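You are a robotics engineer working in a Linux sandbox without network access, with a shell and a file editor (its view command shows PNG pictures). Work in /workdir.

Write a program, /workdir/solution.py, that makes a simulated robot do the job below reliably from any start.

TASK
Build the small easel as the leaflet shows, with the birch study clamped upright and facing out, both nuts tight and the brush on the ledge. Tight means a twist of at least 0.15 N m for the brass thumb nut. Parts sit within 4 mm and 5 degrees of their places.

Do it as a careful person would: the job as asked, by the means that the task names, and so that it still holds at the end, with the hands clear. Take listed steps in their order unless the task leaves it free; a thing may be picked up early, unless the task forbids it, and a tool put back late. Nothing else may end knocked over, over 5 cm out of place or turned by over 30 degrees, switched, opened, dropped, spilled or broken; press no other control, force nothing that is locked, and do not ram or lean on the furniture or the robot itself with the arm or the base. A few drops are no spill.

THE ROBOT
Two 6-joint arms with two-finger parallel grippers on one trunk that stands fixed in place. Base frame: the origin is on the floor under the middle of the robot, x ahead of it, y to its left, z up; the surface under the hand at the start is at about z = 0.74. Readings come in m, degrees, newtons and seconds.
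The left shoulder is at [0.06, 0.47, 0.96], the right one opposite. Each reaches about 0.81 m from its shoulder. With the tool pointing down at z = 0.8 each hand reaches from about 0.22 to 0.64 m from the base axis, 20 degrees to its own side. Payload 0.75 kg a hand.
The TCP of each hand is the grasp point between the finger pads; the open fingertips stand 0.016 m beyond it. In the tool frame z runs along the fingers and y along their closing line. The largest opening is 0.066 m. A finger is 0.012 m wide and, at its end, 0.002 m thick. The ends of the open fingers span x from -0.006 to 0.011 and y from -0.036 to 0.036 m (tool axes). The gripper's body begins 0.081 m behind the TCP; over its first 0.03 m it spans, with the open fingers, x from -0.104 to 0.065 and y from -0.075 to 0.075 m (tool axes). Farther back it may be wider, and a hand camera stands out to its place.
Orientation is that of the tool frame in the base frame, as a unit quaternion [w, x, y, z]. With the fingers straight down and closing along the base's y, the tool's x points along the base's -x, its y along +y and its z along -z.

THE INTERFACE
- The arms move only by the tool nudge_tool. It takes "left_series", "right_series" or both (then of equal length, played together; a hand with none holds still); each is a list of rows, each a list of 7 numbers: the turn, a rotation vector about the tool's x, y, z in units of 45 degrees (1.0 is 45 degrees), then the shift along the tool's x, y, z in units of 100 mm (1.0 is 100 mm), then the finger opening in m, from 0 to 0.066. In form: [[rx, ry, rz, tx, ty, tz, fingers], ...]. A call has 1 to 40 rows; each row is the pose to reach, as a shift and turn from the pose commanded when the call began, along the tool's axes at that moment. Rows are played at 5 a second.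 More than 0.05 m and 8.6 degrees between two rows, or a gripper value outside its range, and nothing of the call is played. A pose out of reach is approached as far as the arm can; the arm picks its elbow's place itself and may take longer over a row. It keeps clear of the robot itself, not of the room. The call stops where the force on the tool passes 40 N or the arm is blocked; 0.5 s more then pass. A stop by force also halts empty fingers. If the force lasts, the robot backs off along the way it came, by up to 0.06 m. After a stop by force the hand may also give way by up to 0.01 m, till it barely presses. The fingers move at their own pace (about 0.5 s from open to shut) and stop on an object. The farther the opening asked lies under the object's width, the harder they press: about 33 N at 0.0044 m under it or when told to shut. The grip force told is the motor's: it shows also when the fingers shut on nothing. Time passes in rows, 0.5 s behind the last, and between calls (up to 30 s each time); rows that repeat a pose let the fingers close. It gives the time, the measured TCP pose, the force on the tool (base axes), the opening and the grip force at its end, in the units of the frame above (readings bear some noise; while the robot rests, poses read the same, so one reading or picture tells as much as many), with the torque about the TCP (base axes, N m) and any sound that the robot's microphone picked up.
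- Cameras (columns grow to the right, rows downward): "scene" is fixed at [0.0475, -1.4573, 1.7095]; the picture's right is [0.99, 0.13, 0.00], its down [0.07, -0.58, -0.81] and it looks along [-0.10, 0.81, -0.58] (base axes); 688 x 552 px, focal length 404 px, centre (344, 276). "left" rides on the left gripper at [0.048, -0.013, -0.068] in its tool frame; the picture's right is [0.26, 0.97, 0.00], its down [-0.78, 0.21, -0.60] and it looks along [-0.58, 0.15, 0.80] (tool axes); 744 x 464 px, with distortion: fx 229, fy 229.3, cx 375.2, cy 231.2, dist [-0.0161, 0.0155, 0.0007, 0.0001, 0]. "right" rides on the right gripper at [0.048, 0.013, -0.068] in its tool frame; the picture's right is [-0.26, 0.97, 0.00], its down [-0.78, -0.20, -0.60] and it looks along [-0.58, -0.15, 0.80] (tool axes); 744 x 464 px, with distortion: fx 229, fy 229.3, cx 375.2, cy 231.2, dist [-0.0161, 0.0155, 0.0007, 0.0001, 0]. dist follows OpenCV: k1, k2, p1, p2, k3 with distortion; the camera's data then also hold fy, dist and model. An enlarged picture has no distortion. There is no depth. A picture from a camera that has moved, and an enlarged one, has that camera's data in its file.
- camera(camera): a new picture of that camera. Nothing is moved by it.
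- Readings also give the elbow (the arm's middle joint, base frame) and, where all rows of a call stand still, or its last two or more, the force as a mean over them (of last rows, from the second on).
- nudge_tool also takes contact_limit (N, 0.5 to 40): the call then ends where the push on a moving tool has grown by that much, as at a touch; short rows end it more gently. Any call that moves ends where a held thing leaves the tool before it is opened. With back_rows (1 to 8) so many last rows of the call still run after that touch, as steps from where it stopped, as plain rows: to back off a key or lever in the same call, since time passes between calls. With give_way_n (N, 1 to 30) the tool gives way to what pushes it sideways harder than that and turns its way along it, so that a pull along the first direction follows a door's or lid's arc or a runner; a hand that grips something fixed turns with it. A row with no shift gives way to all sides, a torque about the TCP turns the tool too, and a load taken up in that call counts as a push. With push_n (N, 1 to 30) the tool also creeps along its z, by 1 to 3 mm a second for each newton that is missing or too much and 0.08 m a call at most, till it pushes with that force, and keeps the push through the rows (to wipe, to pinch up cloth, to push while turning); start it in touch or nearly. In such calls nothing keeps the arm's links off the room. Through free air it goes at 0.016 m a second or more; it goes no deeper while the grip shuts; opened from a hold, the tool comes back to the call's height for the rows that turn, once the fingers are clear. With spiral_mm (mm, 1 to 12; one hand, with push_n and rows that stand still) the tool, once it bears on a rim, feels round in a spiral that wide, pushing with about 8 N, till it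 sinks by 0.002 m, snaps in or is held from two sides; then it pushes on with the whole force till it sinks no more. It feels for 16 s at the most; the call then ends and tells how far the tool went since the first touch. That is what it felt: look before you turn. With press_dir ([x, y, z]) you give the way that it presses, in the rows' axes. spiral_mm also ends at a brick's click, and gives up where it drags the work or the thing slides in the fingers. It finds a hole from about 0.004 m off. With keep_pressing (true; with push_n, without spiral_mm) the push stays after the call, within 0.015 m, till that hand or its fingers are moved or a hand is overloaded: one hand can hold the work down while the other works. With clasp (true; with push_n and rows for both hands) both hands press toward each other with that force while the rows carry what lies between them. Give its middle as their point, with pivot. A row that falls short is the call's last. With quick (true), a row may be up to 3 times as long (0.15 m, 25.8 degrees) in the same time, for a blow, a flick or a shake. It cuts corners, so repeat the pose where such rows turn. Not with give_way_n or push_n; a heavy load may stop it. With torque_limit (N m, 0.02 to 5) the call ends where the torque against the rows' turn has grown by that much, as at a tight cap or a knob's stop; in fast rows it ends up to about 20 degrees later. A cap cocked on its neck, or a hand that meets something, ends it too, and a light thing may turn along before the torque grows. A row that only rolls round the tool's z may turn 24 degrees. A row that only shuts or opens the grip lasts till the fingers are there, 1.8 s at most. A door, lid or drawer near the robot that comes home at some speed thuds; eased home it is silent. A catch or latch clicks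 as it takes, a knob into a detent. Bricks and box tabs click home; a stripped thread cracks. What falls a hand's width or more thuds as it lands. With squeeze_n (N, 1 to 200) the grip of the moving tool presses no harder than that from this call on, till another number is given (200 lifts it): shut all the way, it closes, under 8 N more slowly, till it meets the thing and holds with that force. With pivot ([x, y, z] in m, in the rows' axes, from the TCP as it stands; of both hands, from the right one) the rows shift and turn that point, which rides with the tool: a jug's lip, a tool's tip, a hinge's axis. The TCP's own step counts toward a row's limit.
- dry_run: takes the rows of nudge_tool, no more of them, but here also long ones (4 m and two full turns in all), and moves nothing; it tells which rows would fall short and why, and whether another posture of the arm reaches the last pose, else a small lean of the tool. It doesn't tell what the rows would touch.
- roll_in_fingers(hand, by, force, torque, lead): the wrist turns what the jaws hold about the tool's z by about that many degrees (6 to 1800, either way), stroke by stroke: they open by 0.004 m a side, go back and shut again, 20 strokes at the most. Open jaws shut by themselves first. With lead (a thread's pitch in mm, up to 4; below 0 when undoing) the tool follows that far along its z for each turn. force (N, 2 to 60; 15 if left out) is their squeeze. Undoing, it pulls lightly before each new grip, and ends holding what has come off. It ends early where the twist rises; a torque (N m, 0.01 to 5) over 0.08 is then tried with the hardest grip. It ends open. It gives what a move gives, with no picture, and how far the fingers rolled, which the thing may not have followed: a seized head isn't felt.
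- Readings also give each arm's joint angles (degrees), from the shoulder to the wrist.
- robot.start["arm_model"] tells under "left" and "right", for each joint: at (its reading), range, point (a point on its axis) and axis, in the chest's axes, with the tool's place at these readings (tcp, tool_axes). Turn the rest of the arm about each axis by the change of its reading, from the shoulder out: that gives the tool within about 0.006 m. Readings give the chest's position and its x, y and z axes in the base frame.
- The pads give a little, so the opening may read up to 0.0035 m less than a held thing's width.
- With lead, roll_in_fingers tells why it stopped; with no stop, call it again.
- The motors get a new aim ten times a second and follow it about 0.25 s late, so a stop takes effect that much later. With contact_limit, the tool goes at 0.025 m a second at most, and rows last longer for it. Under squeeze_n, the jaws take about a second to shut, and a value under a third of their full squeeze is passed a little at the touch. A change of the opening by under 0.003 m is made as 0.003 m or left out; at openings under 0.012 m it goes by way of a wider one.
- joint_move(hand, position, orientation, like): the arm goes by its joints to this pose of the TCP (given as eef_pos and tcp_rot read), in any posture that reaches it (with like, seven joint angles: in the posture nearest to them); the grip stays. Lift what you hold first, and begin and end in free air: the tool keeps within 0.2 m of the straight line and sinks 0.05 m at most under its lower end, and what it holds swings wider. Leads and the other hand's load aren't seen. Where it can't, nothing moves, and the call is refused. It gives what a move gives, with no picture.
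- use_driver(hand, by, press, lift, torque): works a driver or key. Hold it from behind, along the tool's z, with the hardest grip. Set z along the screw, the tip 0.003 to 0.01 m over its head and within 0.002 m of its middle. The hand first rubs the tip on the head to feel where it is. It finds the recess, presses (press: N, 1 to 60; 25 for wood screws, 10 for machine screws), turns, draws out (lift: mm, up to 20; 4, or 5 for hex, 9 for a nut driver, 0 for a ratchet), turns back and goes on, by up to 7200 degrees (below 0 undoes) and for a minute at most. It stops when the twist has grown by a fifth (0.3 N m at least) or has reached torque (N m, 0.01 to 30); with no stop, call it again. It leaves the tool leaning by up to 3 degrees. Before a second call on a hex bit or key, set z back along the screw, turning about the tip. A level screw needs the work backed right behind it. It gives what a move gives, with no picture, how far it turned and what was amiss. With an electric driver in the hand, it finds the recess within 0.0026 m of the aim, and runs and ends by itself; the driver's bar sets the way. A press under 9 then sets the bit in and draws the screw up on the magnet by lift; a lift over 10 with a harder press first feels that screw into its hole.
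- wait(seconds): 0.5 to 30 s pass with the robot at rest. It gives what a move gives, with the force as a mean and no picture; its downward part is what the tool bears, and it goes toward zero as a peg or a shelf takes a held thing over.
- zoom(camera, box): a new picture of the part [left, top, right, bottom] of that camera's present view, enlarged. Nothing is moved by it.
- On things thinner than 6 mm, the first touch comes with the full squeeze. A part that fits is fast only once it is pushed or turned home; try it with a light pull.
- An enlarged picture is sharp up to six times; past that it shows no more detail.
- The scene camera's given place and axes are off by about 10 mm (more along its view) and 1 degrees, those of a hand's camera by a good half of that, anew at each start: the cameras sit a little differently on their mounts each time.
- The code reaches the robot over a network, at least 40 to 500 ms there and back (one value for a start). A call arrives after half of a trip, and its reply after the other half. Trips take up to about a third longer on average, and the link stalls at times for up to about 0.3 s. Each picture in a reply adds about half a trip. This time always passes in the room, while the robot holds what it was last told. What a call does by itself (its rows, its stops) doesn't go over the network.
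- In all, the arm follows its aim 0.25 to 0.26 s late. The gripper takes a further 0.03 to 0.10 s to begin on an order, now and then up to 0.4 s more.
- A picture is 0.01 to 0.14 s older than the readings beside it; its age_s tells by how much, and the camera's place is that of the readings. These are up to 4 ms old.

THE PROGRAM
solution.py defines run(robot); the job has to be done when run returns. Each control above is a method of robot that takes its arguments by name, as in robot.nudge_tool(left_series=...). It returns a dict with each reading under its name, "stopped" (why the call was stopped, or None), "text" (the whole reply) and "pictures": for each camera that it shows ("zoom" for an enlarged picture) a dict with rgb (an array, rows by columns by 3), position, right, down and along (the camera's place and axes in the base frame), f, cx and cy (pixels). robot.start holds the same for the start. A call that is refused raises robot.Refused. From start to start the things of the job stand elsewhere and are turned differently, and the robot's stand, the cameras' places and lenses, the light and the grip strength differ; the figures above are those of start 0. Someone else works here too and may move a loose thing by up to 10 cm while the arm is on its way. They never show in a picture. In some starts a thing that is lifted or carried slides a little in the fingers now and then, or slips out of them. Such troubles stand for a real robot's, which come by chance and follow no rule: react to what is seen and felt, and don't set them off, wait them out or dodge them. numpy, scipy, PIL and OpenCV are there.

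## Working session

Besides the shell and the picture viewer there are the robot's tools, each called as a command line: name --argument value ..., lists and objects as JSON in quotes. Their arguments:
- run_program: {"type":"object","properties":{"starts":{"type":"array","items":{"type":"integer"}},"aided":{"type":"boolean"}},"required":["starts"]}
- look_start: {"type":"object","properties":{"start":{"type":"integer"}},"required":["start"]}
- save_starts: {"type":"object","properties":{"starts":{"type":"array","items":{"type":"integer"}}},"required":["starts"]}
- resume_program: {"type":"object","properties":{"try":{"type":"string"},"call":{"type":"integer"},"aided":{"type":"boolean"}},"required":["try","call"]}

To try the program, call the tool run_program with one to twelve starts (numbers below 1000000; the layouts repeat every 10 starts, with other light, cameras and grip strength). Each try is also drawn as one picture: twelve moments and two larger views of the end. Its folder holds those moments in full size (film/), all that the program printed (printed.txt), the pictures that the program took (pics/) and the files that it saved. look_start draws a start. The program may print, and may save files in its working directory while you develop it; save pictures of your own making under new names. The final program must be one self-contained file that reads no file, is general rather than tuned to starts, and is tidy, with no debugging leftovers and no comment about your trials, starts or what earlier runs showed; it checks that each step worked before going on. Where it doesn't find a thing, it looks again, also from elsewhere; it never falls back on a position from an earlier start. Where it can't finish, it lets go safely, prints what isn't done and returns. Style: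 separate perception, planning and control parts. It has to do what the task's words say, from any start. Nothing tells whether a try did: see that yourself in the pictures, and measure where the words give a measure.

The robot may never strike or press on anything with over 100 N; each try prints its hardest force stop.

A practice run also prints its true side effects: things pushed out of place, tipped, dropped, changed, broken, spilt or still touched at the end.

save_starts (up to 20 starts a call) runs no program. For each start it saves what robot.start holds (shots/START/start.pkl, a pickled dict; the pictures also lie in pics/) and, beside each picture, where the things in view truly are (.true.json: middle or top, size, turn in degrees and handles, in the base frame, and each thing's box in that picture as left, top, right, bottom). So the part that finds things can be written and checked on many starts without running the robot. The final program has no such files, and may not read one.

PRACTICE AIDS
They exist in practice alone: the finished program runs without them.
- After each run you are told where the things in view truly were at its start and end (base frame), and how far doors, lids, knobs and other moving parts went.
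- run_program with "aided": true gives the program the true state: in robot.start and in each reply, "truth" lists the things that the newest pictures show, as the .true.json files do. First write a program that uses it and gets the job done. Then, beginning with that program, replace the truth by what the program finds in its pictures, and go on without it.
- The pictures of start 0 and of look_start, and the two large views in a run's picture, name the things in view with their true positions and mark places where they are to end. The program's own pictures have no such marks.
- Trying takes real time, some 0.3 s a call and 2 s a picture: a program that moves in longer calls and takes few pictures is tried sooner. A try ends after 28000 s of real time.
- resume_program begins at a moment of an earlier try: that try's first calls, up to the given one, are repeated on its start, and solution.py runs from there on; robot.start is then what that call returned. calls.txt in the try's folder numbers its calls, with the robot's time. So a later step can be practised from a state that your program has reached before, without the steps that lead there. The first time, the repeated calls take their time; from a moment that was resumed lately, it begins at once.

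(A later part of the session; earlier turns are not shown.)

run_program --starts '[200,201,202,203,204,205,206,207,208,209]'

```text
start 200: the program ran to its end; ended at 1483 s after 879 calls; force stops 0; side effects: none; picture: runs/051_start200/film.png
truly, at the start (base frame, m): easel upright middle [0.475, 0.051, 0.759], turned -92.0 degrees; easel upright middle [0.485, 0.109, 0.759], turned -88.0 degrees; easel mast middle [0.465, 0.157, 0.759], turned -89.0 degrees; easel ledge middle [0.463, -0.33, 0.761], turned -179.0 degrees; birch study middle [0.625, -0.375, 0.813], turned -90.0 degrees; easel clamp block middle [0.565, -0.442, 0.763], turned 113.0 degrees; easel head rail middle [0.46, 0.212, 0.758], turned -1.0 degrees; sable brush middle [0.345, -0.12, 0.765], turned -112.0 degrees; brass thumb nut middle [0.629, 0.217, 0.759], turned -128.0 degrees; brass thumb nut middle [0.621, 0.068, 0.759], turned -179.0 degrees; easel base middle [0.507, -0.12, 0.774], turned -90.0 degrees; easel work board middle [0.49, -0.12, 0.759], turned -90.0 degrees
truly, at the end (base frame, m): easel upright middle [0.503, -0.188, 0.878], turned -89.0 degrees; easel upright middle [0.5, -0.049, 0.878], turned -89.0 degrees; easel mast middle [0.503, -0.119, 0.887], turned -89.0 degrees; easel ledge middle [0.471, -0.119, 0.807], turned -89.0 degrees; birch study middle [0.484, -0.118, 0.872], turned -89.0 degrees; easel clamp block middle [0.514, -0.119, 0.934], turned 91.0 degrees; easel head rail middle [0.523, -0.118, 0.972], turned 91.0 degrees; sable brush middle [0.457, -0.118, 0.819], turned -179.0 degrees; brass thumb nut middle [0.526, -0.187, 0.987], turned -139.0 degrees; brass thumb nut middle [0.523, -0.049, 0.987], turned -134.0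 degrees; folded painting t-shirt middle [0.47, 0.415, 0.771], turned -89.0 degrees; folded painting t-shirt middle [0.48, 0.419, 0.75], turned -91.0 degrees
The nut 1 is down on the rail and tightened with 0.27 N m
Trying again: the nut 2 is not where it was
The nut 2 is down on the rail and tightened with 0.25 N m

start 201: the program ran to its end; ended at 1796 s after 951 calls; force stops 0; side effects: none; picture: runs/051_start201/film.png
truly, at the start (base frame, m): easel upright middle [0.425, 0.101, 0.759], turned -92.0 degrees; easel upright middle [0.435, 0.159, 0.759], turned -88.0 degrees; easel mast middle [0.415, 0.207, 0.759], turned -89.0 degrees; easel ledge middle [0.444, -0.265, 0.761], turned -177.0 degrees; birch study middle [0.575, -0.325, 0.813], turned -90.0 degrees; easel clamp block middle [0.432, -0.358, 0.763], turned 95.0 degrees; easel head rail middle [0.376, 0.279, 0.758], turned -6.0 degrees; sable brush middle [0.295, -0.07, 0.765], turned -110.0 degrees; brass thumb nut middle [0.602, 0.033, 0.759], turned -106.0 degrees; brass thumb nut middle [0.625, 0.13, 0.752], turned -89.0 degrees; easel base middle [0.457, -0.07, 0.774], turned -90.0 degrees; easel work board middle [0.44, -0.07, 0.759], turned -90.0 degrees; folded painting t-shirt middle [0.42, 0.465, 0.771], turned -89.0 degrees; folded painting t-shirt middle [0.43, 0.469, 0.75], turned -91.0 degrees
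truly, at the end (base frame, m): easel upright middle [0.443, -0.143, 0.878], turned 88.0 degrees; easel upright middle [0.448, -0.005, 0.878], turned -92.0 degrees; easel mast middle [0.448, -0.074, 0.887], turned -92.0 degrees; easel ledge middle [0.416, -0.073, 0.807], turned -92.0 degrees; birch study middle [0.429, -0.075, 0.871], turned -92.0 degrees; easel clamp block middle [0.458, -0.075, 0.934], turned -92.0 degrees; easel head rail middle [0.466, -0.075, 0.972], turned 87.0 degrees; sable brush middle [0.401, -0.072, 0.819], turned 178.0 degrees; brass thumb nut middle [0.472, -0.006, 0.987], turned -155.0 degrees; brass thumb nut middle [0.466, -0.144, 0.987], turned -87.0 degrees; folded painting t-shirt middle [0.42, 0.465, 0.771], turned -89.0 degrees; folded painting t-shirt middle [0.43, 0.469, 0.75], turned -91.0 degrees; blue ringed brush middle [0.62, -0.512, 0.761], turned -90.0 degrees
Trying again: the mast has moved
The nut 1 is down on the rail and tightened with 0.24 N m
The nut 2 is down on the rail and tightened with 0.32 N m

start 202: the program ran to its end; ended at 1709 s after 858 calls; force stops 0; side effects: none; picture: runs/051_start202/film.png
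truly, at the start (base frame, m): easel upright middle [0.475, 0.101, 0.759], turned -92.0 degrees; easel upright middle [0.485, 0.159, 0.759], turned -88.0 degrees; easel mast middle [0.465, 0.207, 0.759], turned -89.0 degrees; easel ledge middle [0.352, -0.338, 0.761], turned -102.0 degrees; birch study middle [0.625, -0.325, 0.813], turned -90.0 degrees; easel clamp block middle [0.493, -0.419, 0.763], turned -13.0 degrees; easel head rail middle [0.46, 0.262, 0.758], turned -1.0 degrees; sable brush middle [0.345, -0.07, 0.765], turned -94.0 degrees; brass thumb nut middle [0.372, 0.046, 0.759], turned -84.0 degrees; brass thumb nut middle [0.673, 0.243, 0.752], turned 85.0 degrees; easel base middle [0.508, -0.07, 0.774], turned -90.0 degrees; easel work board middle [0.49, -0.07, 0.759], turned -90.0 degrees; folded painting t-shirt middle [0.47, 0.466, 0.771], turned -89.0 degrees; folded painting t-shirt middle [0.48, 0.47, 0.75], turned -91.0 degrees
truly, at the end (base frame, m): easel upright middle [0.502, -0.001, 0.878], turned -89.0 degrees; easel upright middle [0.504, -0.14, 0.878], turned 91.0 degrees; easel mast middle [0.505, -0.071, 0.887], turned -89.0 degrees; easel ledge middle [0.474, -0.071, 0.807], turned -89.0 degrees; birch study middle [0.488, -0.072, 0.871], turned -89.0 degrees; easel clamp block middle [0.516, -0.07, 0.934], turned 91.0 degrees; easel head rail middle [0.525, -0.071, 0.972], turned 90.0 degrees; sable brush middle [0.459, -0.07, 0.819], turned -179.0 degrees; brass thumb nut middle [0.526, -0.001, 0.987], turned -71.0 degrees; brass thumb nut middle [0.528, -0.14, 0.987], turned 159.0 degrees; folded painting t-shirt middle [0.47, 0.466, 0.771], turned -89.0 degrees; folded painting t-shirt middle [0.48, 0.47, 0.75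], turned -91.0 degrees
The nut 1 is down on the rail and tightened with 0.21 N m
The nut 2 is down on the rail and tightened with 0.24 N m

start 203: the program ran to its end; ended at 1632 s after 896 calls; force stops 0; side effects: none; picture: runs/051_start203/film.png
truly, at the start (base frame, m): easel upright middle [0.475, 0.151, 0.759], turned -92.0 degrees; easel upright middle [0.485, 0.209, 0.759], turned -88.0 degrees; easel mast middle [0.465, 0.257, 0.759], turned -89.0 degrees; easel ledge middle [0.407, -0.23, 0.761], turned -21.0 degrees; birch study middle [0.625, -0.275, 0.813], turned -90.0 degrees; easel clamp block middle [0.384, -0.393, 0.759], turned -35.0 degrees; easel head rail middle [0.46, 0.312, 0.758], turned -1.0 degrees; sable brush middle [0.345, -0.02, 0.765], turned -107.0 degrees; brass thumb nut middle [0.656, 0.227, 0.759], turned -164.0 degrees; brass thumb nut middle [0.655, 0.118, 0.759], turned 71.0 degrees; easel base middle [0.507, -0.02, 0.774], turned -90.0 degrees; easel work board middle [0.49, -0.02, 0.759], turned -90.0 degrees; folded painting t-shirt middle [0.47, 0.515, 0.771], turned -89.0 degrees; folded painting t-shirt middle [0.48, 0.519, 0.75], turned -91.0 degrees
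truly, at the end (base frame, m): easel upright middle [0.5, 0.05, 0.878], turned -89.0 degrees; easel upright middle [0.502, -0.089, 0.878], turned 91.0 degrees; easel mast middle [0.503, -0.02, 0.887], turned -89.0 degrees; easel ledge middle [0.471, -0.02, 0.807], turned -89.0 degrees; birch study middle [0.485, -0.02, 0.871], turned -89.0 degrees; easel clamp block middle [0.514, -0.019, 0.934], turned 91.0 degrees; easel head rail middle [0.522, -0.019, 0.972], turned 91.0 degrees; sable brush middle [0.457, -0.021, 0.819], turned 1.0 degrees; brass thumb nut middle [0.526, -0.088, 0.987], turned 7.0 degrees; brass thumb nut middle [0.524, 0.05, 0.987], turned 153.0 degrees; folded painting t-shirt middle [0.47, 0.515, 0.771], turned -89.0 degrees; folded painting t-shirt middle [0.48, 0.519, 0.75], turned -91.0 degrees
Trying again: the upright 1 did not come up
The nut 1 is down on the rail and tightened with 0.26 N m
The nut 2 is down on the rail and tightened with 0.25 N m

start 204: the program ran to its end; ended at 1625 s after 1031 calls; force stops 0; side effects: none; picture: runs/051_start204/film.png
truly, at the start (base frame, m): easel upright middle [0.475, 0.151, 0.759], turned -92.0 degrees; easel upright middle [0.485, 0.209, 0.759], turned -88.0 degrees; easel mast middle [0.465, 0.257, 0.759], turned -89.0 degrees; easel ledge middle [0.337, -0.31, 0.761], turned -93.0 degrees; birch study middle [0.625, -0.275, 0.813], turned -90.0 degrees; easel clamp block middle [0.572, -0.311, 0.763], turned 15.0 degrees; easel head rail middle [0.443, 0.327, 0.758], turned 178.0 degrees; sable brush middle [0.345, -0.02, 0.765], turned -106.0 degrees; brass thumb nut middle [0.634, 0.204, 0.759], turned -67.0 degrees; brass thumb nut middle [0.661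, 0.132, 0.759], turned 148.0 degrees; easel base middle [0.507, -0.02, 0.774], turned -90.0 degrees; easel work board middle [0.49, -0.02, 0.759], turned -90.0 degrees
truly, at the end (base frame, m): easel upright middle [0.501, -0.09, 0.878], turned 90.0 degrees; easel upright middle [0.501, 0.048, 0.878], turned -90.0 degrees; easel mast middle [0.503, -0.021, 0.887], turned -90.0 degrees; easel ledge middle [0.471, -0.021, 0.807], turned -90.0 degrees; birch study middle [0.485, -0.022, 0.871], turned -90.0 degrees; easel clamp block middle [0.513, -0.02, 0.934], turned 90.0 degrees; easel head rail middle [0.521, -0.021, 0.972], turned -90.0 degrees; sable brush middle [0.457, -0.022, 0.819], turned 0.0 degrees; brass thumb nut middle [0.524, -0.09, 0.987], turned 134.0 degrees; brass thumb nut middle [0.525, 0.048, 0.987], turned -72.0 degrees; folded painting t-shirt middle [0.47, 0.515, 0.771], turned -89.0 degrees; folded painting t-shirt middle [0.48, 0.519, 0.75], turned -91.0 degrees
Trying again: the fingers did not close on the nut 1
The nut 1 is down on the rail and tightened with 0.21 N m
The nut 2 is down on the rail and tightened with 0.22 N m

start 205: the program ran to its end; ended at 1470 s after 853 calls; force stops 0; side effects: none; picture: runs/051_start205/film.png
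truly, at the start (base frame, m): easel upright middle [0.425, 0.051, 0.759], turned -92.0 degrees; easel upright middle [0.435, 0.109, 0.759], turned -88.0 degrees; easel mast middle [0.415, 0.157, 0.759], turned -89.0 degrees; easel ledge middle [0.405, -0.334, 0.761], turned 1.0 degrees; birch study middle [0.575, -0.375, 0.813], turned -90.0 degrees; easel clamp block middle [0.339, -0.421, 0.763], turned 13.0 degrees; easel head rail middle [0.476, 0.202, 0.758], turned 178.0 degrees; sable brush middle [0.295, -0.12, 0.765], turned -104.0 degrees; brass thumb nut middle [0.582, 0.014, 0.759], turned 165.0 degrees; brass thumb nut middle [0.325, 0.214, 0.759], turned 86.0 degrees; easel base middle [0.457, -0.12, 0.774], turned -90.0 degrees; easel work board middle [0.44, -0.12, 0.759], turned -90.0 degrees; folded painting t-shirt middle [0.42, 0.415, 0.771], turned -89.0 degrees; folded painting t-shirt middle [0.43, 0.419, 0.75], turned -91.0 degrees
truly, at the end (base frame, m): easel upright middle [0.445, -0.192, 0.878], turned 88.0 degrees; easel upright middle [0.45, -0.052, 0.878], turned -92.0 degrees; easel mast middle [0.45, -0.122, 0.887], turned 88.0 degrees; easel ledge middle [0.418, -0.121, 0.807], turned -92.0 degrees; birch study middle [0.432, -0.12, 0.871], turned -92.0 degrees; easel clamp block middle [0.46, -0.122, 0.934], turned -92.0 degrees; easel head rail middle [0.469, -0.122, 0.972], turned 88.0 degrees; sable brush middle [0.403, -0.119, 0.819], turned -4.0 degrees; brass thumb nut middle [0.473, -0.053, 0.987], turned -8.0 degrees; brass thumb nut middle [0.469, -0.193, 0.987], turned -80.0 degrees; folded painting t-shirt middle [0.42, 0.415, 0.771], turned -89.0 degrees; folded painting t-shirt middle [0.43, 0.419, 0.75],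 turned -91.0 degrees; easel base middle [0.455, -0.122, 0.774], turned -92.0 degrees
Trying again: the fingers do not get round the rail
Trying again: the rail is not where it was
The nut 1 is down on the rail and tightened with 0.25 N m
The nut 2 is down on the rail and tightened with 0.29 N m

start 206: the program ran to its end; ended at 1734 s after 984 calls; force stops 0; side effects: none; picture: runs/051_start206/film.png
truly, at the start (base frame, m): easel upright middle [0.525, 0.151, 0.759], turned -92.0 degrees; easel upright middle [0.535, 0.209, 0.759], turned -88.0 degrees; easel mast middle [0.515, 0.257, 0.759], turned -89.0 degrees; easel ledge middle [0.523, -0.238, 0.761], turned 158.0 degrees; birch study middle [0.675, -0.275, 0.813], turned -90.0 degrees; easel clamp block middle [0.443, -0.383, 0.759], turned -15.0 degrees; easel head rail middle [0.569, 0.347, 0.758], turned 178.0 degrees; sable brush middle [0.395, -0.02, 0.765], turned -105.0 degrees; brass thumb nut middle [0.697, 0.331, 0.759], turned -173.0 degrees; brass thumb nut middle [0.416, 0.34, 0.759], turned 169.0 degrees; easel base middle [0.558, -0.02, 0.774], turned -90.0 degrees; easel work board middle [0.54, -0.02, 0.759], turned -90.0 degrees; folded painting t-shirt middle [0.52, 0.516, 0.771], turned -89.0 degrees
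truly, at the end (base frame, m): easel upright middle [0.549, -0.088, 0.878], turned 89.0 degrees; easel upright middle [0.552, 0.051, 0.878], turned -91.0 degrees; easel mast middle [0.553, -0.018, 0.887], turned -91.0 degrees; easel ledge middle [0.521, -0.018, 0.807], turned -91.0 degrees; birch study middle [0.535, -0.018, 0.871], turned -91.0 degrees; easel clamp block middle [0.563, -0.018, 0.934], turned -91.0 degrees; easel head rail middle [0.573, -0.019, 0.972], turned 89.0 degrees; sable brush middle [0.506, -0.021, 0.819], turned -1.0 degrees; brass thumb nut middle [0.576, 0.051, 0.987], turned -74.0 degrees; brass thumb nut middle [0.573, -0.088, 0.987], turned 25.0 degrees; folded painting t-shirt middle [0.52, 0.516, 0.771], turned -89.0 degrees; folded painting t-shirt middle [0.53, 0.52, 0.75], turned -91.0 degrees
Trying again: the nut 1 did not come up
The nut 1 is down on the rail and tightened with 0.25 N m
The nut 2 is down on the rail and tightened with 0.26 N m
Trying again: the brush does not sit in its place
Trying again: there is no way to handle the brush
Trying again: there is no way to handle the brush
Trying again: there is no way to handle the brush
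Trying again: there is no way to handle the brush

start 207: the program ran to its end; ended at 1604 s after 936 calls; force stops 0; side effects: none; picture: runs/051_start207/film.png
truly, at the start (base frame, m): easel upright middle [0.425, 0.101, 0.759], turned -92.0 degrees; easel upright middle [0.435, 0.159, 0.759], turned -88.0 degrees; easel mast middle [0.415, 0.207, 0.759], turned -89.0 degrees; easel ledge middle [0.405, -0.284, 0.761], turned 1.0 degrees; birch study middle [0.575, -0.325, 0.813], turned -90.0 degrees; easel clamp block middle [0.347, -0.451, 0.761], turned 67.0 degrees; easel head rail middle [0.41, 0.262, 0.758], turned -1.0 degrees; sable brush middle [0.295, -0.07, 0.765], turned -107.0 degrees; brass thumb nut middle [0.607, 0.179, 0.759], turned 5.0 degrees; brass thumb nut middle [0.627, -0.097, 0.752], turned -88.0 degrees; easel base middle [0.457, -0.07, 0.774], turned -90.0 degrees; easel work board middle [0.44, -0.07, 0.759], turned -90.0 degrees; folded painting t-shirt middle [0.42, 0.465, 0.771], turned -89.0 degrees; folded painting t-shirt middle [0.43, 0.469, 0.75], turned -91.0 degrees
truly, at the end (base frame, m): easel upright middle [0.44, -0.141, 0.878], turned 85.0 degrees; easel upright middle [0.451, -0.003, 0.878], turned -95.0 degrees; easel mast middle [0.448, -0.072, 0.887], turned -94.0 degrees; easel ledge middle [0.416, -0.07, 0.807], turned -95.0 degrees; birch study middle [0.43, -0.07, 0.871], turned -94.0 degrees; easel clamp block middle [0.458, -0.072, 0.934], turned -94.0 degrees; easel head rail middle [0.467, -0.074, 0.972], turned -95.0 degrees; sable brush middle [0.401, -0.068, 0.819], turned -5.0 degrees; brass thumb nut middle [0.475, -0.005, 0.987], turned -109.0 degrees;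 brass thumb nut middle [0.464, -0.142, 0.987], turned 66.0 degrees; folded painting t-shirt middle [0.42, 0.465, 0.771], turned -89.0 degrees; folded painting t-shirt middle [0.43, 0.469, 0.75], turned -91.0 degrees; blue ringed brush middle [0.62, -0.512, 0.761], turned -90.0 degrees
Trying again: the fingers did not close on the nut 2
Trying again: the left arm was stopped on its way
The nut 1 is down on the rail and tightened with 0.27 N m
The nut 2 is down on the rail and tightened with 0.26 N m

start 208: the program ran to its end; ended at 1541 s after 867 calls; force stops 0; side effects: none; picture: runs/051_start208/film.png
truly, at the start (base frame, m): easel upright middle [0.475, 0.151, 0.759], turned -92.0 degrees; easel upright middle [0.485, 0.209, 0.759], turned -88.0 degrees; easel mast middle [0.465, 0.257, 0.759], turned -89.0 degrees; easel ledge middle [0.405, -0.228, 0.761], turned -17.0 degrees; birch study middle [0.625, -0.275, 0.813], turned -90.0 degrees; easel clamp block middle [0.519, -0.344, 0.763], turned 127.0 degrees; easel head rail middle [0.45, 0.332, 0.758], turned -162.0 degrees; sable brush middle [0.345, -0.02, 0.765], turned -107.0 degrees; brass thumb nut middle [0.659, 0.143, 0.759], turned 126.0 degrees; brass thumb nut middle [0.569, 0.324, 0.759], turned -157.0 degrees; easel base middle [0.508, -0.02, 0.774], turned -90.0 degrees; easel work board middle [0.49, -0.02, 0.759], turned -90.0 degrees; folded painting t-shirt middle [0.47, 0.516, 0.771], turned -89.0 degrees; folded painting t-shirt middle [0.48, 0.52, 0.75], turned -91.0 degrees
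truly, at the end (base frame, m): easel upright middle [0.502, -0.09, 0.878], turned 90.0 degrees; easel upright middle [0.501, 0.049, 0.878], turned -90.0 degrees; easel mast middle [0.504, -0.021, 0.887], turned 90.0 degrees; easel ledge middle [0.472, -0.021, 0.807], turned -90.0 degrees; birch study middle [0.486, -0.021, 0.871], turned -90.0 degrees; easel clamp block middle [0.514, -0.022, 0.934], turned -90.0 degrees; easel head rail middle [0.522, -0.021, 0.972], turned -90.0 degrees; sable brush middle [0.457, -0.021, 0.819], turned -180.0 degrees; brass thumb nut middle [0.526, -0.09, 0.987], turned 108.0 degrees; brass thumb nut middle [0.525, 0.049, 0.987], turned 66.0 degrees; folded painting t-shirt middle [0.47, 0.516, 0.771], turned -89.0 degrees; folded painting t-shirt middle [0.48, 0.52, 0.75], turned -91.0 degrees
The nut 1 is down on the rail and tightened with 0.30 N m
The nut 2 is down on the rail and tightened with 0.22 N m
Trying again: the brush does not sit in its place
Trying again: there is no way to handle the brush

start 209: the program ran to its end; ended at 1873 s after 886 calls; force stops 0; side effects: none; picture: runs/051_start209/film.png
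truly, at the start (base frame, m): easel upright middle [0.425, 0.101, 0.759], turned -92.0 degrees; easel upright middle [0.435, 0.159, 0.759], turned -88.0 degrees; easel mast middle [0.415, 0.207, 0.759], turned -89.0 degrees; easel ledge middle [0.412, -0.246, 0.761], turned -7.0 degrees; birch study middle [0.575, -0.325, 0.813], turned -90.0 degrees; easel clamp block middle [0.311, -0.389, 0.763], turned 147.0 degrees; easel head rail middle [0.41, 0.262, 0.758], turned -1.0 degrees; sable brush middle [0.295, -0.07, 0.765], turned -110.0 degrees; brass thumb nut middle [0.609, 0.08, 0.759], turned 63.0 degrees; brass thumb nut middle [0.582, -0.095, 0.759], turned 54.0 degrees; easel base middle [0.457, -0.07, 0.774], turned -90.0 degrees; easel work board middle [0.44, -0.07, 0.759], turned -90.0 degrees; folded painting t-shirt middle [0.42, 0.465, 0.771], turned -89.0 degrees; folded painting t-shirt middle [0.43, 0.469, 0.75], turned -91.0 degrees
truly, at the end (base frame, m): easel upright middle [0.444, -0.143, 0.878], turned 88.0 degrees; easel upright middle [0.448, -0.004, 0.878], turned -92.0 degrees; easel mast middle [0.448, -0.073, 0.887], turned 89.0 degrees; easel ledge middle [0.417, -0.073, 0.807], turned -91.0 degrees; birch study middle [0.43, -0.074, 0.871], turned -91.0 degrees; easel clamp block middle [0.459, -0.073, 0.934], turned -91.0 degrees; easel head rail middle [0.467, -0.074, 0.972], turned 88.0 degrees; sable brush middle [0.402, -0.072, 0.819], turned -1.0 degrees; brass thumb nut middle [0.472, -0.004, 0.987], turned 160.0 degrees; brass thumb nut middle [0.468, -0.143, 0.987], turned 87.0 degrees; folded painting t-shirt middle [0.42, 0.465, 0.771], turned -89.0 degrees; folded painting t-shirt middle [0.43, 0.469, 0.75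], turned -91.0 degrees
Trying again: the upright 1 is not where it was
The nut 1 is down on the rail and tightened with 0.28 N m
The nut 2 is down on the rail and tightened with 0.29 N m
```

```bash
cd /workdir && ls runs/051_start207 runs/051_start207/film && cat > /tmp/c.py <<'E'
import cv2,numpy as np,glob,sys
ims=[]
for s in range(200,210):
    d=glob.glob(f'runs/051_start{s}')[0]
    fs=sorted(glob.glob(d+'/pics/*.png'),key=lambda p:int(p.split('/')[-1].split('_')[0]))
    im=cv2.resize(cv2.imread(fs[-1]),(558,348)); cv2.putText(im,str(s),(5,25),0,.9,(255,0,255),2); ims.append(im)
while len(ims)%3: ims.append(ims[0]*0)
cv2.imwrite('pics/m.png',np.vstack([np.hstack(ims[k:k+3]) for k in range(0,len(ims),3)]))
E
python /tmp/c.py
```

```text
runs/051_start207:
calls.txt
film
film.png
pics
printed.txt
solution.py

runs/051_start207/film:
00_0s.png
01_56s.png
02_91s.png
03_164s.png
04_234s.png
05_371s.png
06_527s.png
07_772s.png
08_902s.png
09_1111s.png
10_1301s.png
11_1604s.png
```

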